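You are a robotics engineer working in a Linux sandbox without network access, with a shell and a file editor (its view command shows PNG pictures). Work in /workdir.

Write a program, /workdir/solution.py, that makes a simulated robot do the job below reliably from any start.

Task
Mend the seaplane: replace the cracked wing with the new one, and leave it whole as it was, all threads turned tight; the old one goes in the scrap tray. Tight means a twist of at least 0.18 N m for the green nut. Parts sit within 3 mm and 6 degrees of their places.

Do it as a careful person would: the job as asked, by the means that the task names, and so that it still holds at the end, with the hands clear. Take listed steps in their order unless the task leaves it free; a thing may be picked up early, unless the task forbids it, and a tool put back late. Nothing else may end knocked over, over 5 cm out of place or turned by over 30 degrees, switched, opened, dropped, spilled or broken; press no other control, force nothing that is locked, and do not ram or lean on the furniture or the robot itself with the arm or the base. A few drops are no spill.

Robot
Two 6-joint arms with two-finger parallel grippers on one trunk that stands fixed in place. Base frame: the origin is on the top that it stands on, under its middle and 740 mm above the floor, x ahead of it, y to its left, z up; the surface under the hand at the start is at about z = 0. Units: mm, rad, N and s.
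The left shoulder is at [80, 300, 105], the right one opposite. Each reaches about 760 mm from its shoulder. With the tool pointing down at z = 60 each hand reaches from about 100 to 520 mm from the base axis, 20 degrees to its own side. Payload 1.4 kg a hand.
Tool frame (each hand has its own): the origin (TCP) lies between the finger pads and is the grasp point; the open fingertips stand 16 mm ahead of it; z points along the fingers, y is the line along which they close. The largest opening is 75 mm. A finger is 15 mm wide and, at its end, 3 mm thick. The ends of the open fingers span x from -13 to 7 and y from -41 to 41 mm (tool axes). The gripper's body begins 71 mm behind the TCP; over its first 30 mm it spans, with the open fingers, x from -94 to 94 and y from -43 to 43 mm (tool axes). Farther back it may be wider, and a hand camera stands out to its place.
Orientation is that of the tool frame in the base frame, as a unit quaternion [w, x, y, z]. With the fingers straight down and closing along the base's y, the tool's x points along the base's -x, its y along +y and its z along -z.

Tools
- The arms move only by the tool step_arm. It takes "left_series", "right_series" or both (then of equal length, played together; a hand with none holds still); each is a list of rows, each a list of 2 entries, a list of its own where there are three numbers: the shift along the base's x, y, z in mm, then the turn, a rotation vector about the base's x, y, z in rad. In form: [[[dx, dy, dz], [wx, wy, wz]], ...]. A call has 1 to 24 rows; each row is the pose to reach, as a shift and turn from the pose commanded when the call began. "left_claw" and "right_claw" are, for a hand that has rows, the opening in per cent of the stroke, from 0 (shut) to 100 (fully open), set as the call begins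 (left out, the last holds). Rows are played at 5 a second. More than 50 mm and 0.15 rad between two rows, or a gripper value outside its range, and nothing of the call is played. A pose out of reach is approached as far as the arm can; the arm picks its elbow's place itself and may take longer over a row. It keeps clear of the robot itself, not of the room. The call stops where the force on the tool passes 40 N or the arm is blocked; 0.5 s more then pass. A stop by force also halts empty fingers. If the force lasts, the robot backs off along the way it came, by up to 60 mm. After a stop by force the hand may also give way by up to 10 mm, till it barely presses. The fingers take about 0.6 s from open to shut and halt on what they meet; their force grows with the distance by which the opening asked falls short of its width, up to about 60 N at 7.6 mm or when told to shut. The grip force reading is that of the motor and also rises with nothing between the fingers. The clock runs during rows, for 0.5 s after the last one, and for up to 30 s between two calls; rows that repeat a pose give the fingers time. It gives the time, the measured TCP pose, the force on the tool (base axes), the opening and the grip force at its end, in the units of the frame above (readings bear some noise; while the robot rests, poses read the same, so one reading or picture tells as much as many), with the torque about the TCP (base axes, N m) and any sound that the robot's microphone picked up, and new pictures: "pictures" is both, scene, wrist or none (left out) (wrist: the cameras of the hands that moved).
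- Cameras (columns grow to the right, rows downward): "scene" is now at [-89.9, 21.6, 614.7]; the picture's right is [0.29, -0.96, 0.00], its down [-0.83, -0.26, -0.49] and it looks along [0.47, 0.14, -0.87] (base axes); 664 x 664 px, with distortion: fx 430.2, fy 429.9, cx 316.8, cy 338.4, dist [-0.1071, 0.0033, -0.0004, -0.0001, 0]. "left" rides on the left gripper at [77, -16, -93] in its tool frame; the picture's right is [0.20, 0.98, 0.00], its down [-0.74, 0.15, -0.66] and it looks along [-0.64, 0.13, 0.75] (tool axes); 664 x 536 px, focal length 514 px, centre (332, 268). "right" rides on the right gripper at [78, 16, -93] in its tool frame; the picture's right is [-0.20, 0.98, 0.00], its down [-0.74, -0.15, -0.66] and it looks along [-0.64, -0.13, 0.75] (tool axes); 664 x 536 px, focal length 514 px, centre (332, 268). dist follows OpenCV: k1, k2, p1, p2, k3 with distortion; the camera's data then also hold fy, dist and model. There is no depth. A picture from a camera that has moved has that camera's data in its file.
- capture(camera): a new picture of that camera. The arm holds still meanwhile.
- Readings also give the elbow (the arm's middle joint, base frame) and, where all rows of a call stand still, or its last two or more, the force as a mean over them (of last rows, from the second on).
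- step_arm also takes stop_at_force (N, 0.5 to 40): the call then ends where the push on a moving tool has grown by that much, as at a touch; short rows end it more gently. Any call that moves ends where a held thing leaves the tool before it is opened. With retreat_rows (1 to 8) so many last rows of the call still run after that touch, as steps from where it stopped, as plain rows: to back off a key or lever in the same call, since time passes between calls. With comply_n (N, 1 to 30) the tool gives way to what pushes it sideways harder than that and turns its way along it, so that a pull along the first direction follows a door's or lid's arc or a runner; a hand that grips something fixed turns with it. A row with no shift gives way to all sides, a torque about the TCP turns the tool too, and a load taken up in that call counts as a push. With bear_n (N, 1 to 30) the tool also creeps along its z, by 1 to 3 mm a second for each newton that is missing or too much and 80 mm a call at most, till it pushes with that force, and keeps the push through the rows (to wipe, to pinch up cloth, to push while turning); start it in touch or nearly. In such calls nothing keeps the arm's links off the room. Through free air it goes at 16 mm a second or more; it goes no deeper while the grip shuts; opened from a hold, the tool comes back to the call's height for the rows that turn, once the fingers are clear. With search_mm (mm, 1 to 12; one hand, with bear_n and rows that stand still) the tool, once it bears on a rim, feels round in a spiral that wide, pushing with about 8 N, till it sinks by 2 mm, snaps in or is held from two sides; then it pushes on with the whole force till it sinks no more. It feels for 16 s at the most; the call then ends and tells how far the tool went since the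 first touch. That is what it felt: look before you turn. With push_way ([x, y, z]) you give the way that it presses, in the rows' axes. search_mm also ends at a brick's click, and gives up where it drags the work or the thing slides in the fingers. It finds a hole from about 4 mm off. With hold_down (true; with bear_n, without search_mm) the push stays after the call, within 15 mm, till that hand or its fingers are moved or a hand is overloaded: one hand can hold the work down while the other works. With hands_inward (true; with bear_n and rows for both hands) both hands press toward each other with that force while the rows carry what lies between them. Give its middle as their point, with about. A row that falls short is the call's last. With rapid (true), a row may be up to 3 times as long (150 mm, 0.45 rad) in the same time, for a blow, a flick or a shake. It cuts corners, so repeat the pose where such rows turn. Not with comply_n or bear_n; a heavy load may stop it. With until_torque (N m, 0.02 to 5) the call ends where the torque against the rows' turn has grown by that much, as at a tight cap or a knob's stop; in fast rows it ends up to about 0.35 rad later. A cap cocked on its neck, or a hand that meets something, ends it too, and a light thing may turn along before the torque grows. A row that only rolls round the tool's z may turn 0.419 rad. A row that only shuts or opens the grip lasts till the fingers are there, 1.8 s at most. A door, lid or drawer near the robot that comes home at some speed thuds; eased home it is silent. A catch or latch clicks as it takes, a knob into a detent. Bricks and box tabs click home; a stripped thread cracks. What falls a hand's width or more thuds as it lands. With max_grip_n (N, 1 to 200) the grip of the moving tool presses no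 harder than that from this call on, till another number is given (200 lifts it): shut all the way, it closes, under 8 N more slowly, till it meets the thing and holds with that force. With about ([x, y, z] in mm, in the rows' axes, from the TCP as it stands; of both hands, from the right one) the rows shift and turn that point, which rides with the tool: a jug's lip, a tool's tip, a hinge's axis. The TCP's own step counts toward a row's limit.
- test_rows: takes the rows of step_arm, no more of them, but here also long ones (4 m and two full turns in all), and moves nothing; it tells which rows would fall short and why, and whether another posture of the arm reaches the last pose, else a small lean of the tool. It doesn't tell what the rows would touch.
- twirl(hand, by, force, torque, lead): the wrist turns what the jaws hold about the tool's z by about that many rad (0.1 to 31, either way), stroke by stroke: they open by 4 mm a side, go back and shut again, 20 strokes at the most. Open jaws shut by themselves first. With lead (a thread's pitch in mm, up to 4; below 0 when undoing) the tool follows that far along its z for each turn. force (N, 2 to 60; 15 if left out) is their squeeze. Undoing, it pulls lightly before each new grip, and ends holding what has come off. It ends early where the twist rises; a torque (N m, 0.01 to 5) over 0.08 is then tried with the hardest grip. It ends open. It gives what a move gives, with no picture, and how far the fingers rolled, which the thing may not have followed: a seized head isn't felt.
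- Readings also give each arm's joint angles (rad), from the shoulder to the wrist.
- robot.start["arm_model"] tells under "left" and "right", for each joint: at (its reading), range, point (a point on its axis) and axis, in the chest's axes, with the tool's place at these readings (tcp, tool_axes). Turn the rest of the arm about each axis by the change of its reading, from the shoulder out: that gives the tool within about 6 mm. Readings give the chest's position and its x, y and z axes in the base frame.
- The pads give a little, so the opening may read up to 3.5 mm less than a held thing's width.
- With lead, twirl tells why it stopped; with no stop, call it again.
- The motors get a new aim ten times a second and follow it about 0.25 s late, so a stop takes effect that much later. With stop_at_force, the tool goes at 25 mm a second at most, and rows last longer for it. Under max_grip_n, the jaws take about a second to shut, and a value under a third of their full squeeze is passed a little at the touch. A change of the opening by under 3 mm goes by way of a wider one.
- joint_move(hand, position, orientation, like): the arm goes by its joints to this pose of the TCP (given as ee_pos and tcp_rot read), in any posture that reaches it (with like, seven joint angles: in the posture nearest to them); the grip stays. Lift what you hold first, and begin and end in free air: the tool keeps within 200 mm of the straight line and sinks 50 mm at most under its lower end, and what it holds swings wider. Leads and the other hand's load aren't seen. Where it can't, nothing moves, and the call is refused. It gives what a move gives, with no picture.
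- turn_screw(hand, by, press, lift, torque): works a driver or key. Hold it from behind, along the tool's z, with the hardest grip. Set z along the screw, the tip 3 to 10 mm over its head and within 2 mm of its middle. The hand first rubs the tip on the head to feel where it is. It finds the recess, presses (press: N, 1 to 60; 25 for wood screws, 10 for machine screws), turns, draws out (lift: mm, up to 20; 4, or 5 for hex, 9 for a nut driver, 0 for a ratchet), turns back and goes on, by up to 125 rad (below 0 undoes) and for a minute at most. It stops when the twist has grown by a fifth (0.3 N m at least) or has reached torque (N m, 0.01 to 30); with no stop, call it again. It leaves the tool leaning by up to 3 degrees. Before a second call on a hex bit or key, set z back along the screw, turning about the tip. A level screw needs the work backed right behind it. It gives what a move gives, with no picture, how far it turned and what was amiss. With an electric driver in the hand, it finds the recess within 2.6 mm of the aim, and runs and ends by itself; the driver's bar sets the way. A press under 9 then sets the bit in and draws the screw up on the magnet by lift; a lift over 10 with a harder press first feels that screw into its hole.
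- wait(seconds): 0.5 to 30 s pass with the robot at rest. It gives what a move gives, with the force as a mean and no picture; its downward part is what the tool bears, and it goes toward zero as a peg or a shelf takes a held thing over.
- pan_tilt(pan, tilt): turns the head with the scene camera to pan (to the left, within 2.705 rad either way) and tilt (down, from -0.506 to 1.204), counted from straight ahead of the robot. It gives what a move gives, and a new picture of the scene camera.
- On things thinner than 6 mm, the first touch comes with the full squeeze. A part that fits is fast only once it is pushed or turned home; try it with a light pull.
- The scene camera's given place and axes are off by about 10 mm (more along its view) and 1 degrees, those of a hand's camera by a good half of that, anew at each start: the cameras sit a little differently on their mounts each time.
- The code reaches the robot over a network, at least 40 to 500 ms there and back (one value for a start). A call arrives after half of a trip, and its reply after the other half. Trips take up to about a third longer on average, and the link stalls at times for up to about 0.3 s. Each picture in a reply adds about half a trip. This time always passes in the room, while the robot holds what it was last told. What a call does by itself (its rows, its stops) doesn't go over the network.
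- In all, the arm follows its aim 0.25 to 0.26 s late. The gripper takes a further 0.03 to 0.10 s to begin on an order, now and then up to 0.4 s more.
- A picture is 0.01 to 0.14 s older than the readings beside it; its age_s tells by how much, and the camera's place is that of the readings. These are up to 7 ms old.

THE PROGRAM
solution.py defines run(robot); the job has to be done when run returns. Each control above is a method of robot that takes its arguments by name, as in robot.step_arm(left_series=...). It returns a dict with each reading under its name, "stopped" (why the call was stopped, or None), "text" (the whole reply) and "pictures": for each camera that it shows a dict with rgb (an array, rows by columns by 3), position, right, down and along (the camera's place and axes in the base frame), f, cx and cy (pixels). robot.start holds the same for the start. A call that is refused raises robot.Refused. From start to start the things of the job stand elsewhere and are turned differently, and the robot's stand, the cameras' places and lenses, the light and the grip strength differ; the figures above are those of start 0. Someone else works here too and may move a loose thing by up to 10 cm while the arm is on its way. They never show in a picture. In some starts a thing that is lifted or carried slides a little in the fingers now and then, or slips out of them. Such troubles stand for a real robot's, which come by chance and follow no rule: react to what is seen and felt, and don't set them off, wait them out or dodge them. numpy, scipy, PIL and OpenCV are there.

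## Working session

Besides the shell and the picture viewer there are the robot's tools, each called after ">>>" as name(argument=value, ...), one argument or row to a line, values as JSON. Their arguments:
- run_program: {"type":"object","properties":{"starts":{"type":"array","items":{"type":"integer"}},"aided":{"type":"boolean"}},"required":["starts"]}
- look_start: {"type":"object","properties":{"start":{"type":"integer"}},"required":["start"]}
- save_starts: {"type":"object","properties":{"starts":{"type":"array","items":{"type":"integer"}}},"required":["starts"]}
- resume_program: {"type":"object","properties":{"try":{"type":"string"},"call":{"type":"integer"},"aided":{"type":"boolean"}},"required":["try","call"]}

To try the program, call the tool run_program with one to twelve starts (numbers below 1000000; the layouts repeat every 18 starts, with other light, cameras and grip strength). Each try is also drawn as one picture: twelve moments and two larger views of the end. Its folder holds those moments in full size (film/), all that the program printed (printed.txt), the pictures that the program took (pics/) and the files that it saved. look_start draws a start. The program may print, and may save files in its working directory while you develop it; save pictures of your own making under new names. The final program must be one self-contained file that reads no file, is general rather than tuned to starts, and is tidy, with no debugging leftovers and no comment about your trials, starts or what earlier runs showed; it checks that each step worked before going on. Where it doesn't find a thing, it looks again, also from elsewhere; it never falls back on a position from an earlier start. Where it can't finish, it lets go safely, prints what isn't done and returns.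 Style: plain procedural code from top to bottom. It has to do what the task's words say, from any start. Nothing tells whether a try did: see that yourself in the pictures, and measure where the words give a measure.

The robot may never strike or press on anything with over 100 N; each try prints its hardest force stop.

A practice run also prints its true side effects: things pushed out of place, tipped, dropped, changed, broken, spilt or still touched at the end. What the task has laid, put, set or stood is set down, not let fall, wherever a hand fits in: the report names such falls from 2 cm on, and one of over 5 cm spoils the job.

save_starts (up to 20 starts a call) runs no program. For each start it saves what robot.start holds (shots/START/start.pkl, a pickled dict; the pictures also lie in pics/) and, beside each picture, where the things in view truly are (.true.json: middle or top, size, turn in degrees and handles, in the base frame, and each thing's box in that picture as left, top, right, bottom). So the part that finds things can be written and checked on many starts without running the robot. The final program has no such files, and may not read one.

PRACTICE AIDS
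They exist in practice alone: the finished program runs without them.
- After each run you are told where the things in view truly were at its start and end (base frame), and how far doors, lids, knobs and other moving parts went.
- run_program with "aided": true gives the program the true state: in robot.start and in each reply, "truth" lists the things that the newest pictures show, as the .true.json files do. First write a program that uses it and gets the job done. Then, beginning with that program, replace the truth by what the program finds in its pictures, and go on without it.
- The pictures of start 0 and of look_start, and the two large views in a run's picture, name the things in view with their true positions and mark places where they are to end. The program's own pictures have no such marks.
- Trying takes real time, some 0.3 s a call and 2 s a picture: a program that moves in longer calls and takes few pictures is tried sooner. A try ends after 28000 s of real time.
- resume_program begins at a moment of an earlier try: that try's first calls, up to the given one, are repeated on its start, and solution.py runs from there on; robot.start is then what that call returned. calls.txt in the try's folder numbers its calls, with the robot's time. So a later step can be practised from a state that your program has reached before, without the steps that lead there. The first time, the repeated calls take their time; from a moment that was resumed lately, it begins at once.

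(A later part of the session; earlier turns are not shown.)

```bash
    """Bring the held part down over its goal through these heights; tells whether nothing blocked it."""
    T = goal @ inv(job.arm[hand].grip)
    for height in heights:
        drop = where(hand)[2, 3] - T[2, 3] - height
        stopped = glide(hand, up(T, height), max(2.0, drop / 4))
        if stopped or where(hand)[2, 3] - T[2, 3] - max(height, 0) > 3.0:
            return False
    return True


def lay_down(hand, goal):
    """Set the held part down on a level surface and let go; tells whether it lies there."""
    arm = job.arm[hand]
    name = arm.load
    travel(hand, up(goal, 45) @ inv(arm.grip))
    check_grip(hand, hand_view(hand))
    if not lower(hand, goal, (36, 18, 6, 2, -1.5)) and (where(hand) @ arm.grip)[2, 3] > goal[2, 3] + 5:
        back_off(hand, 45)
        return False
    job.pose[name] = goal
    let_go(hand, 35)
    if look_at(hand, name, 4) is None:
        raise Slipped(name)
    return True


def line_up(hand, place, gap_below):
    """Hold the part just over the studs' tips, in line with them; gives its goal, or None."""
    arm = job.arm[hand]
    name = arm.load
    high = STUD_TOP + height_of(name) - place[2, 3]
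    travel(hand, up(job.pose['body'] @ place, high + gap_below + 3) @ inv(arm.grip))
    for _ in range(5):
        view = hand_view(hand)
        before = job.pose['body'] @ place @ inv(arm.grip)
        if not (check_grip(hand, view) and follow_plane(view)):
            return None
        T = job.pose['body'] @ place @ inv(arm.grip)
        far, angle = gap(before, T)
        if far > 10:
            travel(hand, up(T, high + gap_below + 3))
        else:
            settle(hand, up(T, high + gap_below), 0.7, 4)
        if far < 1.5 and angle < 2 * DEG:
            return job.pose['body'] @ place
    return None


def slide_on(hand, place):
    """Lower the held part over the two studs and let go; tells whether it went down."""
    arm = job.arm[hand]
    name = arm.load
    high = STUD_TOP + height_of(name) - place[2, 3]
    for aside in ((0, 0), (0, 0), (1.5, 0), (-1.5, 0), (0, 1.5), (0, -1.5)):
        goal = line_up(hand, place, 6)
        if goal is None:
            continue
        heights = [high + 3.5, high + 1, high - 2, high - 6, *np.arange(high - 13, 5, -13), 2, -2]
        if lower(hand, goal @ at(*aside), heights):
            job.pose[name] = goal
            job.on_plane.append(name)
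            let_go(hand, 30)
            return True
        glide(hand, up(goal, high + 9) @ inv(arm.grip), 5.0)
    return False


def sits_right(hand, name):
    """Whether a new picture shows a part at its place on the plane."""
    view = hand_view(hand)
    plane = follow_plane(view)
    if not plane:
        return False
    place = plane.pose @ inv(job.pose['body']) @ job.pose[name]
    found = fit(view, [(SHAPES[name], at())], place, [2, 2, 2, 0.03, 0.03, 0.03], others([name]), 12)
    far, angle = gap(place, found.pose)
    return found.share > 0.5 and far < 2.8 and angle < 4 * DEG


def recover(name):
    """After a part has left the fingers: open the hands and find it again."""
    for hand, arm in job.arm.items():
        if not arm.parked:
            arm.load = None
            let_go(hand, 40)
    locate(name)


def put_aside(hand):
    name = job.arm[hand].load
    for _ in range(3):
        if lay_down(hand, choose_spot(hand, name, inv(job.arm[hand].grip))):
            return
        find_furniture(scene_view())
    raise Stuck(f'the {name} could not be laid down')


def take_off(name):
    """Lift a part off the studs and lay it on the table."""
    try:
        hand = take(name, list)
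        if hand is None:
            raise Stuck(f'the {name} is out of reach')
        put_aside(hand)
    except Slipped:
        recover(name)


def take_for(name, goals):
    """Take a part for one of the goals, by way of the other hand if no hand reaches both. Gives hand and goal."""
    hand = take(name, goals)
    if hand is None:
        hand = take(name, list)
        if hand is not None:
            lay_down(hand, choose_spot(hand, name, inv(job.arm[hand].grip), both_hands=True))
            hand = take(name, goals)
    if hand is None:
        raise Stuck(f'the {name} is out of reach')
    return hand, min(goals(), key=lambda goal: strain(hand, name, goal, inv(job.arm[hand].grip)))


def scrap(name):
    """Lay a part in the tray."""
    def goals():
        return [job.pose['tray'] @ at(0, 0, 4 + height_of(name), yaw) for yaw in (0, np.pi)]

    for _ in range(5):
        try:
            hand, goal = take_for(name, goals)
            if lay_down(hand, goal):
                return
        except Slipped:
            recover(name)
    raise Stuck(f'the {name} is not in the scrap tray')


def put_on(name):
    """Bring a part to its place on the studs."""
    def goals():
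        return [job.pose['body'] @ PLACES[name] @ at(yaw=yaw) for yaw in (0, np.pi)[:1 + (name == 'new wing')]]

    for _ in range(5):
        try:
            hand, goal = take_for(name, goals)
            if not slide_on(hand, inv(job.pose['body']) @ goal):
                put_aside(hand)
            elif sits_right(hand, name):
                return
        except Slipped:
            recover(name)
    raise Stuck(f'the {name} is not on the plane')


E
cat > src/70_nuts.py <<'E'
# ---------------------------------------------------------------- the nuts

PITCH = 2.0
SEATED, FREE = 136.0, 148.0
TIGHT = 0.31


def nut_hold(nut, yaw, lean):
    """The tool on a nut, turned to this yaw about it."""
    return at(*nut[:3, 3], yaw) @ tip_pose(lean, tip_height(NUTS[0]))


def roll_range(hand, nut, lean):
    """The least and greatest yaw of the longest turn that the arm can make about a nut."""
    yaws = np.arctan2(*(nut[:3, 3] - foot(hand))[1::-1]) + np.arange(-130, 131, 4) * DEG
    best, first = (yaws[0], yaws[0]), None
    for yaw in yaws:
        if spare(hand, nut_hold(nut, yaw, lean)) < 3 * DEG:
            first = None
        else:
            first = yaw if first is None else first
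            best = max(best, (first, yaw), key=np.ptp)
    return best


def choose_turner(name):
    """The hand and lean that make the longest strokes on a nut at the top of its stud."""
    nut = level(job.pose['body'] @ PLACES[name], FREE + 2)

    def worth(choice):
        hand, lean = choice
        stroke = 60 * min(3, (np.ptp(roll_range(hand, nut, lean)) / DEG - 4) // 60)
        return stroke - 4.5 * abs(lean) / DEG - 0.1 * np.linalg.norm(nut[:3, 3] - foot(hand))

    return max(((hand, lean * DEG) for hand in HANDS for lean in (0, 6, 12, 18, 24)), key=worth)


def next_stroke(hand, nut, lean, way):
    """The yaw at which to grip a nut's flats for a turn this way, and how far the arm can then turn."""
    low, high = roll_range(hand, up(nut, 1), lean)
    begin, end = (low, high) if way > 0 else (high, low)
    yaw = begin + way * (way * (yaw_of(nut) + 30 * DEG - begin) % (60 * DEG))
    return yaw, way * (end - yaw)


def roll(hand, goal, angle, width=None, step=0.13):
    """Turn the tool about the upright through its fingertips, by this angle, so that it ends at the goal."""
    tip = at(z=16)
    start, end = where(hand) @ tip, goal @ tip
    unturned = frame(rz(-angle) @ end[:3, :3], end[:3, 3])
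    count = int(abs(angle) / step) + 1
    path = []
    for t in np.arange(1, count + 1) / count:
        T = blend(start, unturned, t)
        path.append(motor_angles(hand, frame(rz(angle * t) @ T[:3, :3], T[:3, 3]) @ inv(tip)))
    return play_rows(hand, path, width)


def look_at_nut(hand, name):
    """Note from a new picture the plane's pose, and how high and how turned a nut is on its stud."""
    view = hand_view(hand)
    plane = follow_plane(view, 5, but=[name])
    if not plane:
        return False
    local = inv(job.pose['body']) @ job.pose[name]
    guess = plane.pose @ at(PLACES[name][0, 3], 0, local[2, 3], yaw_of(local))
    found = max((fit(view, [(NUT, at())], guess @ at(yaw=yaw), [0.15, 0.15, 1.5, 0.003, 0.003, 0.3], others([name]), 10)
                 for yaw in (0, -20 * DEG, 20 * DEG)), key=lambda f: f.share)
    if found.share < 0.45:
        return False
    local = inv(plane.pose) @ found.pose
    job.pose[name] = job.pose['body'] @ at(PLACES[name][0, 3], 0, local[2, 3], yaw_of(local))
    return True


def reach_nut(hand, name, lean, way):
    """Bring the open fingers down round a nut that is on its stud."""
    for _ in range(4):
        T = nut_hold(job.pose[name], next_stroke(hand, job.pose[name], lean, way)[0], lean)
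        travel(hand, raised(hand, T, 26), gape(name))
        before = job.pose[name]
        if not look_at_nut(hand, name):
            back_off(hand, 30)
            refind_plane()
        elif gap(before, job.pose[name])[0] < 8:
            T = frame(T[:3, :3], T[:3, 3] + job.pose[name][:3, 3] - before[:3, 3])
            if not glide(hand, T, 6.0) and look_at_nut(hand, name):
                return
            back_off(hand, 26)
    raise Stuck(f'the {name} could not be reached')


def grip_nut(hand, name, lean, way, force=25):
    """Turn the open fingers back round a nut and shut them on its flats; gives the yaw and the turn ahead."""
    for _ in range(3):
        yaw, ahead = next_stroke(hand, job.pose[name], lean, way)
        T = nut_hold(job.pose[name], yaw, lean)
        angle = motor_angles(hand, T)[5] - job.arm[hand].angles[5]
        roll(hand, T, angle + wrap(yaw_of(T) - yaw_of(where(hand)) - angle), gape(name))
        settle(hand, T, 0.9, 3)
        if close_on(hand, name, force):
            return yaw, ahead
        set_jaws(hand, gape(name))
        look_at_nut(hand, name)
    raise Stuck(f'the {name} could not be gripped')


def turn_nut(hand, name, lean, yaw, angle, press=0.0):
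    """Turn the gripped nut along its thread, and end so that the plane stays where it stood."""
    nut = job.pose[name]
    homeward = (job.home @ PLACES[name])[:2, 3] - nut[:2, 3]
    homeward *= min(1.0, 0.8 / max(np.linalg.norm(homeward), 0.1))
    z = np.clip(nut[2, 3] + PITCH * angle / (2 * np.pi), SEATED, FREE)
    job.pose[name] = at(*(nut[:2, 3] + homeward), z, yaw_of(nut) + angle)
    goal = up(nut_hold(job.pose[name], yaw + angle, lean), -press)
    roll(hand, goal, angle)
    settle(hand, level_with(goal, where(hand)), 0.9, 1)


def level_with(T, other):
    return up(T, other[2, 3] - T[2, 3])


def release_nut(hand, name):
    job.arm[hand].load = None
    set_jaws(hand, gape(name))
    if not (look_at_nut(hand, name) or look_at_nut(hand, name)):
        raise Slipped(name)


def unscrew(name):
    """Turn a nut off its stud and lay it on the table."""
    hand, lean = choose_turner(name)
    reach_nut(hand, name, lean, 1)
    try:
        for _ in range(70):
            height = job.pose[name][2, 3]
            yaw, ahead = grip_nut(hand, name, lean, 1)
            angle = min(ahead, np.pi)
            turn_nut(hand, name, lean, yaw, angle)
            if height + PITCH * angle / (2 * np.pi) > FREE + 0.25 or height > FREE - 0.3:
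                start = where(hand)
                note_grip(hand, name)
                back_off(hand, 9)
                plane = sight_plane(hand_view(hand), 4, 0.03)
                if plane and tilt_of(plane.pose) < 1.2 * DEG and plane.pose[2, 3] < 2.5:
                    put_plane(plane.pose)
                    back_off(hand, 12)
                    return put_aside(hand)
                glide(hand, start, 3.0)
                job.on_plane.append(name)
            release_nut(hand, name)
    except Slipped:
        return recover(name)
    raise Stuck(f'the {name} does not come off')


def start_thread(name):
    """Fetch a nut, set it on its stud and turn it onto the thread. Gives the hand and its lean."""
    hand, lean = choose_turner(name)
    top = level(job.pose['body'] @ PLACES[name], FREE)
    yaw = roll_range(hand, up(top, 8), lean)[1] - 6 * DEG
    hold = at(yaw=90 * DEG) @ tip_pose(lean, tip_height(name))
    if take(name, list, [(hand, at(yaw=k * 60 * DEG) @ hold) for k in range(6)]) is None:
        raise Stuck(f'the {name} is out of reach')
    arm = job.arm[hand]
    place = inv(job.pose['body']) @ level(nut_hold(top, yaw, lean) @ arm.grip, FREE)
    place[:2, 3] = PLACES[name][:2, 3]
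    goal = line_up(hand, place, 4)
    if goal is None:
        raise Stuck(f'the {name} could not be lined up')
    lower(hand, goal, (2, 0, -1.5))
    job.pose[name] = goal
    job.on_plane.append(name)
    angle = -min(np.pi, yaw - roll_range(hand, top, lean)[0])
    tool = where(hand)
    end = goal @ at(0, 0, PITCH * angle / (2 * np.pi), angle) @ inv(arm.grip)
    roll(hand, up(end, -0.5), angle)
    job.pose[name] = goal @ at(0, 0, PITCH * angle / (2 * np.pi), angle)
    release_nut(hand, name)
    return hand, lean


def twist_on_nut(hand):
    """The twist that the fingers put on the nut, by two reckonings of which the lesser counts (N m)."""
    force, moment = np.array(job.now[hand + '_force']), job.now[hand + '_moment'][2]
    return min(moment, moment + np.cross(where(hand)[:3, 0] * WRIST_TO_TCP[0] / 1000, force)[2])


def tighten(hand, name, lean):
    """Bear down on a nut, so that the plane can't turn along, and turn it in small steps until it is tight."""
    for _ in range(6):
        yaw, ahead = grip_nut(hand, name, lean, -1, force=200)
        nut, turned, firm, sunk = job.pose[name], 0.0, 0, 0.0
        while turned < ahead - 4 * DEG and firm < 2:
            twisting = twist_on_nut(hand) if turned else 0.0
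            step = min(ahead - turned, (4 if twisting > 0.14 else 12) * DEG)
            more = np.clip(BEARING - job.now[hand + '_force'][2], -1.0, min(5.0, 20 - sunk))
            sunk, turned = sunk + more, turned + step
            goal = level_with(nut_hold(nut, yaw - turned, lean), up(where(hand), -more))
            glide(hand, goal, 3.0, rest=1)
            firm = firm + 1 if twist_on_nut(hand) > TIGHT else 0
        job.pose[name] = at(*nut[:2, 3], max(SEATED, nut[2, 3] - PITCH * turned / (2 * np.pi)), yaw_of(nut) - turned)
        glide(hand, up(nut_hold(nut, yaw - turned + 1.5 * DEG, lean), sunk - 1), 4.0)
        release_nut(hand, name)
        if firm >= 2 and job.pose[name][2, 3] < SEATED + 1:
            return
    raise Stuck(f'the {name} is not tight')


BEARING = 9.0


def screw_on(name):
    hand, lean = start_thread(name)
    for _ in range(70):
        left = (job.pose[name][2, 3] - SEATED - 0.55) / PITCH * 2 * np.pi
        if left < 30 * DEG:
            tighten(hand, name, lean)
            return back_off(hand, 30)
        yaw, ahead = grip_nut(hand, name, lean, -1)
        turn_nut(hand, name, lean, yaw, -min(ahead, np.pi, left), press=1.0 * (job.pose[name][2, 3] > FREE - 1))
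        release_nut(hand, name)
    raise Stuck(f'the {name} does not run down its thread')


def refind_plane():
    for hand in HANDS:
        park(hand)
    if not any(follow_plane(scene_view(*head), 10) for head in HEAD_POSES):
        raise Stuck('the seaplane was not found again')


E
cat > src/80_run.py <<'E'
# ---------------------------------------------------------------- the job

def begin(robot):
    job.robot, job.scene_mount = robot, at()
    job.arm = {hand: SimpleNamespace(offsets=np.zeros(6), stand=at(), play=0.0, angles=np.zeros(6), width=OPEN,
                                     mount=usual_mount(hand), mount_by_fingers=usual_mount(hand),
                                     parked=True, load=None, grip=None) for hand in HANDS}
    job.pose = {'robot': at()}
    job.on_plane = [name for name in PLACES if name != 'new wing']
    take_in(robot.start)


STEPS = [(survey,), (unscrew, 'first nut'), (unscrew, 'second nut'), (take_off, 'yellow wing'), (take_off, 'cabin'),
         (scrap, 'cracked wing'), (put_on, 'new wing'), (put_on, 'cabin'), (put_on, 'yellow wing'),
         (screw_on, 'first nut'), (screw_on, 'second nut'), (park, 'left'), (park, 'right')]


def run(robot):
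    begin(robot)
    for step, *what in STEPS:
        step(*what)
E
python3 - <<'E'
s=open('/workdir/src/60_carry.py').read()
s=s.replace('''def back_off(hand, rise):
    """Lift the tool, leaning it outward where the wrist could not follow otherwise."""
    T = up(where(hand), rise)
    swing = job.arm[hand].angles[0]
''','''def raised(hand, T, rise):
    """A pose above T, leaning outward where the wrist could not follow otherwise."""
    T, swing = up(T, rise), motor_angles(hand, T)[0]
''').replace('''    glide(hand, T, 12.0)
''','''    return T


def back_off(hand, rise):
    glide(hand, raised(hand, where(hand), rise), 12.0)
''')
s=s.replace('''def choose_grip(name, goals):''','''def choose_grip(name, goals, ways=None):''').replace('''    for cost, hold in grips(name):
        for hand in HANDS:
            total = cost + strain(hand, name, job.pose[name], hold) if cost < least else np.inf
            if total < least:
                total += min((strain(hand, name, goal, hold) for goal in goals), default=0)
                if total < least:
                    best, least = (hand, hold), total
''','''    for cost, hand, hold in ways or [(cost, hand, hold) for cost, hold in grips(name) for hand in HANDS]:
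        total = cost + strain(hand, name, job.pose[name], hold) if cost < least else np.inf
        if total < least:
            total += min((strain(hand, name, goal, hold) for goal in goals), default=0)
            if total < least:
                best, least = (hand, hold), total
''').replace("def take(name, goals):","def take(name, goals, ways=None):").replace("choose_grip(name, goals())","choose_grip(name, goals(), ways)")
open('/workdir/src/60_carry.py','w').write(s)
s=open('/workdir/src/70_nuts.py').read()
s=s.replace("[(hand, at(yaw=k * 60 * DEG) @ hold) for k in range(6)]","[(0, hand, at(yaw=k * 60 * DEG) @ hold) for k in range(6)]").replace("    tool = where(hand)\n","")
open('/workdir/src/70_nuts.py','w').write(s)
E
cat > dev/hook.py <<'E'


# ---- dev hook
import pickle, time, traceback, os, json
np.set_printoptions(precision=1, suppress=True, linewidth=250)
LOGF = open('log.txt', 'w'); CALLS = []; DRAW = [True]; DEPTH = [0]; LAST = {}; BASE = [0]
def log(*a): print(f'[{BASE[0] + len(CALLS)}]' + ' ' * DEPTH[0], *a, file=LOGF, flush=True)
def D6(T): return untwist(T) * [1, 1, 1, 57.3, 57.3, 57.3]
def P4(T): return np.r_[T[:3, 3], yaw_of(T) / DEG, tilt_of(T) / DEG]
def short(a):
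    if isinstance(a, np.ndarray) and a.shape == (4, 4): return str(P4(a))
    if isinstance(a, (float, np.floating)): return f'{a:.2f}'
    if isinstance(a, (tuple, list)): return '(' + ','.join(short(b) for b in a[:8]) + ')'
    if isinstance(a, dict) or callable(a) or isinstance(a, SimpleNamespace): return '.'
    return str(a)
_order = order
def order(tool, **how):
    r = _order(tool, **how)
    CALLS.append((tool, how, {k: v for k, v in r.items() if k != 'pictures'}))
    extra = [l for l in r['text'].split('\n') if not l.startswith(('left_', 'right_', 'chest', 'head', 'time_s', 'truth', 'left joints', 'right joints')) and l.strip() and 'picture' not in l]
    if r.get('stopped') or extra: log('!!', tool, r.get('stopped'), '|', ' '.join(extra)[:300])
    if r.get('pictures') and 'truth' in r:
        now = {}
        for t in r['truth']:
            if 'centre' in t and t['name'] != 'seaplane leaflet': now.setdefault(t['name'], []).append(tuple(int(v) for v in (*t['centre'], t['yaw'], t['tilt'])))
        ch = {k[:10]: v for k, v in now.items() if LAST.get(k) != v}; LAST.update(now)
        if ch: log('TRUTH', ch)
    return r
_fit = fit; NF = [0]
def draw_fit(view, group, pose, others=()):
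    im = (view['rgb'][:, :, ::-1] * 255).astype(np.uint8).copy(); cam = inv(view['pose'])
    things = [(s, cam @ pose @ X) for s, X in group] + [(s, cam @ X) for s, X in others] + view['fingers']
    for s, X in group:
        _, px, n, paints = outline(view, s, cam @ pose @ X, things)
        if len(px):
            q, ok = find_edges(view, px, n, paints, 3); ok &= np.abs(((q - px) * n).sum(1)) < 1.3
            for u, g in zip(px, ok): cv2.circle(im, tuple((u * 16).astype(int)), 20, (255, 255, 0) if g else (255, 0, 255), -1, cv2.LINE_AA, 4)
    return im
def fit(view, group, guess, spread, others=(), reach=12, prior=None):
    f = _fit(view, group, guess, spread, others, reach, prior); NF[0] += 1
    log(f'fit#{NF[0]} n{len(group)} r{int(reach)} {f.count}/{f.expected}={f.share:.2f} d', D6(inv(guess) @ f.pose), 'sd', f.doubt * [1, 1, 1, 57, 57, 57])
    if DRAW[0]: cv2.imwrite(f'f{NF[0]:03d}.jpg', draw_fit(view, group, f.pose, others), [1, 80])
    return f
def hand_state(h):
    n = job.now; return f"{h[0]} {P4(where(h))} F{np.array(n[h + '_force'])} Mz {n[h + '_moment'][2]:.2f} w{n[h + '_grip_width']}"
def traced(name, after=None):
    f = globals()[name]
    def g(*a, **k):
        if not after: log(name, *[short(b) for b in a])
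        DEPTH[0] += 1
        try: r = f(*a, **k)
        except Exception as e: DEPTH[0] -= 1; log(name, 'RAISED', repr(e)); raise
        DEPTH[0] -= 1
        if after: log(name, '=', short(r), after(*a))
        return r
    globals()[name] = g
def _err(h, goal, *a): return f"{hand_state(h)} err{np.r_[where(h)[:3, 3] - goal[:3, 3], gap(where(h), goal)[1] / DEG]} spare {spare(h, goal) / DEG:.0f}"
for n in 'take lay_down line_up slide_on recover locate put_aside reach_nut start_thread tighten lift_free lower park refind_plane take_for'.split():
    if n in globals(): traced(n)
for n in 'glide travel roll'.split(): traced(n, _err)
for n in 'choose_grip choose_spot choose_turner look_at sits_right check_grip twist_on_nut'.split(): traced(n, lambda *a: '')
traced('close_on', lambda h, *a: hand_state(h)); traced('look_at_nut', lambda h, n: f"NUT {P4(inv(job.pose['body']) @ job.pose[n])} z {job.pose[n][2, 3]:.2f} drift {P4(inv(job.home) @ job.pose['body'])}")
def checkpoint(name):
    pickle.dump(({k: v for k, v in vars(job).items() if k not in ('robot', 'now')}, BASE[0] + len(CALLS)), open(f'job{name}.pkl', 'wb'))
def restore(robot, path):
    d, BASE[0] = pickle.load(open('/workdir/runs/' + path, 'rb')); vars(job).update(d); job.robot = robot; take_in(robot.start)
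RESUME = None; STOP = 99
def run(robot):
    t0 = time.time(); first = 0
    try:
        if RESUME: restore(robot, f'{RESUME[0]}/job{RESUME[1]}.pkl'); first = RESUME[1]
        else: begin(robot)
        for k, (step, *what) in list(enumerate(STEPS))[first:STOP]:
            checkpoint(k); log('=====', k, step.__name__, *what, 'sim', job.now['time_s'], 'real', round(time.time() - t0)); DRAW[0] = k > 0
            step(*what)
            if k == 0: log('SURVEY', {n: P4(p) for n, p in job.pose.items() if n in ('body', 'tray', 'leaflet', 'new wing')}, 'misses', job.misses.std(0))
    except Exception: log(traceback.format_exc()); print('EXC', traceback.format_exc()[-200:])
    finally:
        log('END real', round(time.time() - t0), 'cpu', round(time.process_time()), 'sim', job.now['time_s']); pickle.dump(CALLS, open('calls.pkl', 'wb'))
E
cat > dev/t18.py <<'E'
exec(open('/workdir/dev/lib.py').read())
for s in range(18):
    st=pickle.load(open(f'/workdir/shots/{s}/start.pkl','rb'));tr={t['name']:t for t in json.load(open(f'/workdir/shots/{s}/pics/000_scene.true.json'))['things']}
    begin(SimpleNamespace(start=st));t0=time.time()
    for h in HANDS: job.arm[h].stand=arm_errors(h,np.zeros(14))[1]
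    T=lambda n,z,d=0:at(tr[n]['centre'][0]-8,tr[n]['centre'][1],z,(tr[n]['yaw']+d)*DEG)
    for n in job.on_plane: job.pose[n]=T('yellow wing',0)@PLACES[n]
    job.pose['tray']=T('scrap tray',0,90);job.pose['leaflet']=T('seaplane leaflet',0,90)@at(-96);job.pose['new wing']=T('new wing',19)
    o=[]
    for n in NUTS:
        h,l=choose_turner(n);o.append((h[0],round(l/DEG),[round(np.ptp(roll_range(h,level(job.pose[n],z),l))/DEG) for z in (137,150,157)]))
    def show(c): return None if c is None else (c[0][0],round(tilt_of(c[1])/DEG),round((c[1]@at(z=16))[0,3]))
    for n in NUTS: del job.pose[n]
    o.append(show(choose_grip('yellow wing',[])));del job.pose['yellow wing']
    o.append(show(choose_grip('cabin',[])));del job.pose['cabin']
    o.append(show(choose_grip('cracked wing',[job.pose['tray']@at(0,0,9,y) for y in (0,np.pi)])));del job.pose['cracked wing']
    o.append(show(choose_grip('new wing',[job.pose['body']@at(0,0,77,y) for y in (0,np.pi)])))
    print(s,*o,round(time.time()-t0,1))
E
python3 dev/t18.py
```

```text
0 ('l', 0, [244, 244, 0]) ('l', 6, [236, 180, 144]) ('l', 6, 0) ('l', 12, 0) ('r', 18, 0) ('l', 6, 0) 0.5
1 ('l', 6, [236, 192, 160]) ('r', 0, [244, 240, 0]) ('r', 12, 0) ('r', 12, 0) ('r', 12, 0) ('l', 12, 0) 0.5
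2 ('l', 12, [176, 148, 132]) ('r', 6, [236, 188, 152]) ('r', 12, 0) ('r', 12, 0) ('r', 12, 0) ('l', 18, 0) 0.5
3 ('l', 6, [236, 172, 132]) ('r', 12, [156, 128, 112]) ('l', 12, 0) ('l', 18, 0) ('r', 18, 0) ('l', 12, 0) 0.5
4 ('r', 6, [232, 168, 128]) ('r', 0, [244, 244, 0]) ('r', 12, 0) ('r', 12, 0) ('r', 12, 0) ('l', 12, 0) 0.5
5 ('l', 12, [164, 140, 120]) ('r', 6, [204, 124, 48]) ('r', 12, 0) ('r', 18, 0) ('r', 12, 0) ('l', 18, 0) 0.5
6 ('l', 6, [236, 196, 164]) ('r', 6, [232, 164, 124]) ('l', 12, 0) ('l', 12, 0) ('r', 12, 0) ('l', 12, 0) 0.3
7 ('l', 6, [204, 124, 56]) ('r', 18, [152, 132, 124]) ('l', 12, 0) ('l', 18, 0) ('r', 30, 0) ('l', 12, 0) 0.4
8 ('r', 6, [212, 136, 76]) ('r', 0, [244, 244, 0]) ('r', 12, 0) ('r', 12, 0) ('r', 12, 0) ('r', 18, 0) 0.4
9 ('l', 6, [232, 164, 120]) ('r', 6, [232, 168, 128]) ('l', 12, 0) ('l', 18, 0) ('r', 12, 0) ('l', 12, 0) 0.3
10 ('l', 0, [244, 244, 0]) ('r', 6, [232, 176, 136]) ('l', 12, 0) ('l', 12, 0) ('r', 12, 0) ('l', 12, 0) 0.3
11 ('l', 0, [248, 224, 0]) ('l', 0, [244, 240, 0]) ('l', 6, 0) ('l', 12, 0) ('r', 12, 0) ('l', 6, 0) 0.3
12 ('l', 0, [244, 244, 0]) ('r', 6, [232, 184, 144]) ('l', 12, 0) ('l', 12, 0) ('r', 12, 0) ('l', 12, 0) 0.3
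13 ('l', 6, [236, 188, 156]) ('l', 6, [216, 140, 88]) ('l', 12, 0) ('l', 18, 0) ('r', 24, 0) ('l', 12, 0) 0.4
14 ('l', 0, [244, 244, 0]) ('l', 6, [220, 148, 96]) ('l', 12, 0) ('l', 12, 0) ('r', 30, 0) ('l', 12, 0) 0.3
15 ('r', 12, [164, 132, 116]) ('r', 6, [236, 168, 124]) ('r', 12, 0) ('r', 18, 0) ('r', 12, 0) ('r', 24, 0) 0.4
16 ('l', 6, [236, 180, 148]) ('l', 6, [236, 184, 148]) ('r', 24, 0) ('r', 30, 0) ('r', 24, 0) ('l', 6, -55) 0.4
17 ('l', 6, [236, 196, 164]) ('l', 6, [232, 176, 140]) ('r', 12, 0) ('r', 18, 0) ('r', 12, 0) ('l', 12, 0) 0.3
```

```bash
cd /workdir && cat build.sh && wc -l src/*.py dev/hook.py && cat src/10_head.py src/20_shapes.py
```

```text
#!/bin/bash
# usage: build.sh [dev files...]
cd /workdir; cat src/*.py > solution.py; for f in "$@"; do cat dev/$f.py >> solution.py; done; python3 -m py_compile solution.py && wc -l solution.py
  116 src/10_head.py
  146 src/20_shapes.py
  205 src/30_vision.py
  219 src/40_arm.py
  272 src/50_see.py
  356 src/60_carry.py
  232 src/70_nuts.py
   21 src/80_run.py
   79 dev/hook.py
 1646 total
"""Mend the seaplane: take it apart, swap the cracked wing for the new one, build it up again.

All lengths are in mm. A pose is a 4 x 4 matrix. The plane's frame lies on the table under the
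middle of the wings: x along the wings, y toward the tail, z up.
"""
from types import SimpleNamespace

import cv2
import numpy as np
from scipy.optimize import least_squares
from scipy.spatial import ConvexHull
from scipy.spatial.transform import Rotation

HANDS = ('left', 'right')
SIDE = {'left': 1.0, 'right': -1.0}
DEG = np.pi / 180

job = SimpleNamespace()


class Stuck(Exception):
    """A step that could not be done."""


class Slipped(Exception):
    """A part has left the fingers."""


# ---------------------------------------------------------------- poses

def rx(a):
    return np.array([[1, 0, 0], [0, np.cos(a), -np.sin(a)], [0, np.sin(a), np.cos(a)]])


def ry(a):
    return np.array([[np.cos(a), 0, np.sin(a)], [0, 1, 0], [-np.sin(a), 0, np.cos(a)]])


def rz(a):
    return np.array([[np.cos(a), -np.sin(a), 0], [np.sin(a), np.cos(a), 0], [0, 0, 1]])


def frame(R=np.eye(3), p=(0, 0, 0)):
    T = np.eye(4)
    T[:3, :3], T[:3, 3] = R, p
    return T


def at(x=0.0, y=0.0, z=0.0, yaw=0.0):
    return frame(rz(yaw), (x, y, z))


def up(T, height):
    return at(z=height) @ T


def inv(T):
    return frame(T[:3, :3].T, -T[:3, :3].T @ T[:3, 3])


def apply(T, points):
    return np.asarray(points, float) @ T[:3, :3].T + T[:3, 3]


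def turn(vector):
    return cv2.Rodrigues(np.array(vector, float))[0]


def turn_of(R):
    return Rotation.from_matrix(R).as_rotvec()


def twist(v):
    return frame(turn(v[3:]), v[:3])


def untwist(T):
    return np.r_[T[:3, 3], turn_of(T[:3, :3])]


def blend(A, B, t):
    """The pose at the fraction t of the straight way from A to B."""
    R = turn(t * turn_of(B[:3, :3] @ A[:3, :3].T)) @ A[:3, :3]
    return frame(R, A[:3, 3] + t * (B[:3, 3] - A[:3, 3]))


def gap(A, B):
    """Distance and angle between two poses."""
    v = untwist(inv(A) @ B)
    return np.linalg.norm(v[:3]), np.linalg.norm(v[3:])


def yaw_of(T):
    return np.arctan2(T[1, 0], T[0, 0])


def tilt_of(T):
    return np.arccos(min(1.0, abs(T[2, 2])))


def level(T, z):
    return at(T[0, 3], T[1, 3], z, yaw_of(T))


def wrap(angle, period=2 * np.pi):
    return (angle + period / 2) % period - period / 2


def unit(v):
    return v / np.maximum(np.linalg.norm(v, axis=-1, keepdims=True), 1e-9)


def ramp(x, zero, one):
    return np.clip((x - zero) / (one - zero), 0, 1)


# ---------------------------------------------------------------- shapes of the things

RED, YELLOW, GREEN, BLUE, WOOD, DARK, GREY, FACE, OTHER = range(9)
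STUD_X, STUD_TOP = 33.0, 140.0


def ring(radius, corners, x=0.0, y=0.0, start=0.0):
    a = start + np.arange(corners) * 2 * np.pi / corners
    return np.c_[x + radius * np.cos(a), y + radius * np.sin(a)]


def rounded(length, width, radius, y=0.0):
    return np.array([[sx * (length / 2 - radius) + radius * np.cos(a),
                      y + sy * (width / 2 - radius) + radius * np.sin(a)]
                     for k, (sx, sy) in enumerate([(1, 1), (-1, 1), (-1, -1), (1, -1)])
                     for a in (k + np.linspace(0, 1, 5)) * np.pi / 2])


def rectangle(x0, x1, y0, y1):
    return np.array([[x0, y0], [x1, y0], [x1, y1], [x0, y1]], float)


def prism(outline, z0, z1):
    return [[x, y, z] for z in (z0, z1) for x, y in outline]


def slab(profile, x0, x1):
    return [[x, y, z] for x in (x0, x1) for y, z in profile]


def edge_rows(a, b, step, first, second, outward):
    count = max(1, round(np.linalg.norm(b - a) / step))
    return [np.r_[a + (b - a) * (k + 0.5) / count, unit(b - a), first, second, outward] for k in range(count)]


def solid(corners, paint, bevel=0.0, step=4.0):
    """A convex piece, grown by its bevel, with points along its edges."""
    corners = np.array(corners, float)
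    hull = ConvexHull(corners)
    normals, rows = hull.equations[:, :3], []
    for a, (triangle, neighbours) in enumerate(zip(hull.simplices, hull.neighbors)):
        for k, b in enumerate(neighbours):
            if b > a and normals[a] @ normals[b] < 0.9999:
                rows += edge_rows(*corners[np.delete(triangle, k)], step,
                                  normals[a], normals[b], normals[a] + normals[b])
    rows = np.array(rows)
    if bevel > 1:
        normals = np.vstack([normals, unit(rows[:, 12:15])])
    normals = np.unique(normals.round(4), axis=0)
    planes = np.c_[normals, -(corners @ normals.T).max(0) - bevel]
    return dict(rows=rows, planes=planes, paint=paint, bevel=bevel)


def mark(points, paint, normal, outward=None):
    """A line on a face where its paint ends; without `outward`, a closed loop round a spot."""
    points, normal, rows = np.array(points, float), np.array(normal, float), []
    for k in range(len(points) if outward is None else len(points) - 1):
        a, b = points[k], points[(k + 1) % len(points)]
        rows += edge_rows(a, b, 4.0, normal, -normal,
                          unit(points.mean(0) - (a + b) / 2) if outward is None else outward)
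    return dict(rows=np.array(rows), planes=None, paint=paint, bevel=0.0)


def model(pieces, tops=(), boxes=()):
    """Pieces serve the edge fit, tops (paint, height, outline) the search, boxes the planning."""
    r = np.vstack([np.c_[p['rows'], np.tile([p['paint'], p['bevel'], p['planes'] is None], (len(p['rows']), 1))]
                   for p in pieces])
    return dict(solids=[p for p in pieces if p['planes'] is not None], tops=tops, boxes=np.array(boxes, float),
                points=r[:, 0:3], tangent=r[:, 3:6], first=r[:, 6:9], second=r[:, 9:12], outward=r[:, 12:15],
                paint=r[:, 15].astype(int), bevel=r[:, 16], flat=r[:, 17] > 0)


def hole_marks(z, places=(-STUD_X, STUD_X)):
    return [mark(prism(ring(5.2, 12, x), z, z)[:12], FACE, (0, 0, 1)) for x in places]


def wing_model(length, paint):
    pieces = [solid(prism(rounded(length - 1.4, 46.45, 19.2), -4.3, 4.3), paint, 0.7)] + hole_marks(5)
    for side in (-1, 1):
        for x, way in ((length / 2 - 40.5, 1), (length / 2 - 31.4, -1)):
            pieces.append(mark([[side * x, -22, 5], [side * x, 22, 5]], paint, (0, 0, 1), (side * way, 0, 0)))
    return model(pieces, [(paint, 4, rounded(length, 48, 20))], [(-length / 2, length / 2, -24, 24, -5, 5)])


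def cabin_model():
    pieces = [solid(prism(rectangle(-45.1, 45.1, -18.85, 18.85), -15.85, 15.85), BLUE, 2.15, 3.0)] + hole_marks(18)
    pieces += [mark([[x, -21.25, z] for x, z in ring(8.5, 12, middle)], BLUE, (0, -1, 0)) for middle in (-26, 0, 26)]
    return model(pieces, [(BLUE, 10, rectangle(-47, 47, -21, 21))], [(-47, 47, -21, 21, -18, 18)])


def nut_model():
    pieces = [solid(prism(ring(14.85, 6, start=30 * DEG), -7.45, 7.45), GREEN, 0.4, 2.5)] + hole_marks(8, [0])
    return model(pieces, [(GREEN, 3, ring(15, 12))], [(-14, 14, -14, 14, -8, 8)])


def body_model():
    pieces = [solid(prism(rounded(102, 30.3, 8.3, 134), 73.3, 77.3), RED, 0.7),
              solid(slab([[-61.6, 37], [-61.6, 69], [145, 69], [145, 58.5], [39.5, 37]], -16.65, 16.65), WOOD, 3.2, 6.0),
              solid(slab([[117.2, 79], [134.2, 114], [145, 115.6], [150.4, 111.3], [149, 79]], -1.9, 1.9), YELLOW, 1.0),
              solid([[x, y, z] for y in (-72, -65) for x, z in ring(14.8, 12, 0, 53.2)], RED, 1.0),
              solid(prism(rectangle(-48, 48, -22, 22), 64, 72), WOOD)]
    tops = [(RED, 77, rounded(104, 32, 9, 134)), (WOOD, 70, rectangle(-20, 20, -65, 118))]
    for side in (-1, 1):
        pieces.append(solid(slab([[-67.85, 16.9], [94.25, 16.9], [73.9, 1.9], [-49.8, 1.9], [-67.85, 16.2]],
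                                 side * 45.15, side * 67.05), BLUE, 1.9, 5.0))
        tops.append((BLUE, 17, rectangle(side * 43, side * 69, -70, 96)))
    boxes = [(-69, 69, -70, 96, 0, 19), (-50, 50, -34, 70, 0, 50), (-20, 20, -65, 150, 30, 72),
             (-50, 50, -24, 24, 60, 72), (-52, 52, 118, 150, 70, 78), (-3, 3, 116, 152, 78, 118),
             (-40, 40, -86, -65, 30, 76), (-37, -29, -4, 4, 72, STUD_TOP), (29, 37, -4, 4, 72, STUD_TOP)]
    return model(pieces, tops, boxes)


def finger_model(side):
    """One finger in the tool frame, its pad at y = 0."""
    cuts = [[[5.9, 0, 16], [5.89, 2.76, 16], [-4.76, 0, 15.9], [-3.76, 1.5, 15.9]],
            [[5.9, 0, -11], [5.89, 7.57, -11], [-14.9, 0, 5.54], [-13.9, 1.5, 5.54]],
            [[5.9, 2.35, -50], [5.89, 23.85, -50], [-65.5, 3.27, -50], [-64.5, 4.77, -50]]]
    cuts = np.array(cuts) * [1, side, 1]
    finger = model([solid(np.vstack(cuts[k:k + 2]), DARK, step=2.0) for k in (0, 1)])
    finger['first'][finger['points'][:, 2] < -44] = 0
    return finger


BODY, CABIN, NUT = body_model(), cabin_model(), nut_model()
RED_WING, YELLOW_WING = wing_model(270, RED), wing_model(240, YELLOW)
FINGERS = {side: finger_model(side) for side in (-1, 1)}
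TRAY = dict(tops=[(GREY, 19, rounded(320, 110, 10))],
            boxes=np.array([(-160, 160, -55, -52, 0, 28), (-160, 160, 52, 55, 0, 28), (-160, 160, -55, 55, 0, 4),
                            (-160, -157, -55, 55, 0, 28), (157, 160, -55, 55, 0, 28)], float))
LEAFLET = dict(tops=[(OTHER, 0, rectangle(0, 30, -210, 210))],
               boxes=np.array([(0.25 * z, 200, -210, 210, z, z + 30) for z in range(0, 265, 30)], float))
REST = dict(boxes=np.array([(-91, 91, -32, 32, 0, 14)], float))
POLE = dict(boxes=np.array([(-55, 55, -55, 55, 0, 40), (-35, 35, -35, 35, 0, 700),
                            (20, 100, 200, 400, 0, 10), (20, 100, -400, -200, 0, 10),
                            (15, 110, 255, 345, 0, 400), (15, 110, -345, -255, 0, 400)], float))
SHAPES = {'body': BODY, 'cracked wing': RED_WING, 'new wing': RED_WING, 'cabin': CABIN, 'yellow wing': YELLOW_WING,
          'first nut': NUT, 'second nut': NUT, 'tray': TRAY, 'leaflet': LEAFLET, 'rest': REST, 'robot': POLE}

NUTS = ('first nut', 'second nut')
THICKNESS = {'cracked wing': 48, 'new wing': 48, 'yellow wing': 48, 'cabin': 42, 'first nut': 27, 'second nut': 27}

# Each part's place in the plane's frame.
PLACES = {'body': at(), 'cracked wing': at(z=77), 'new wing': at(z=77), 'cabin': at(z=100), 'yellow wing': at(z=123),
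          'first nut': at(-STUD_X, 0, 136), 'second nut': at(STUD_X, 0, 136)}
```

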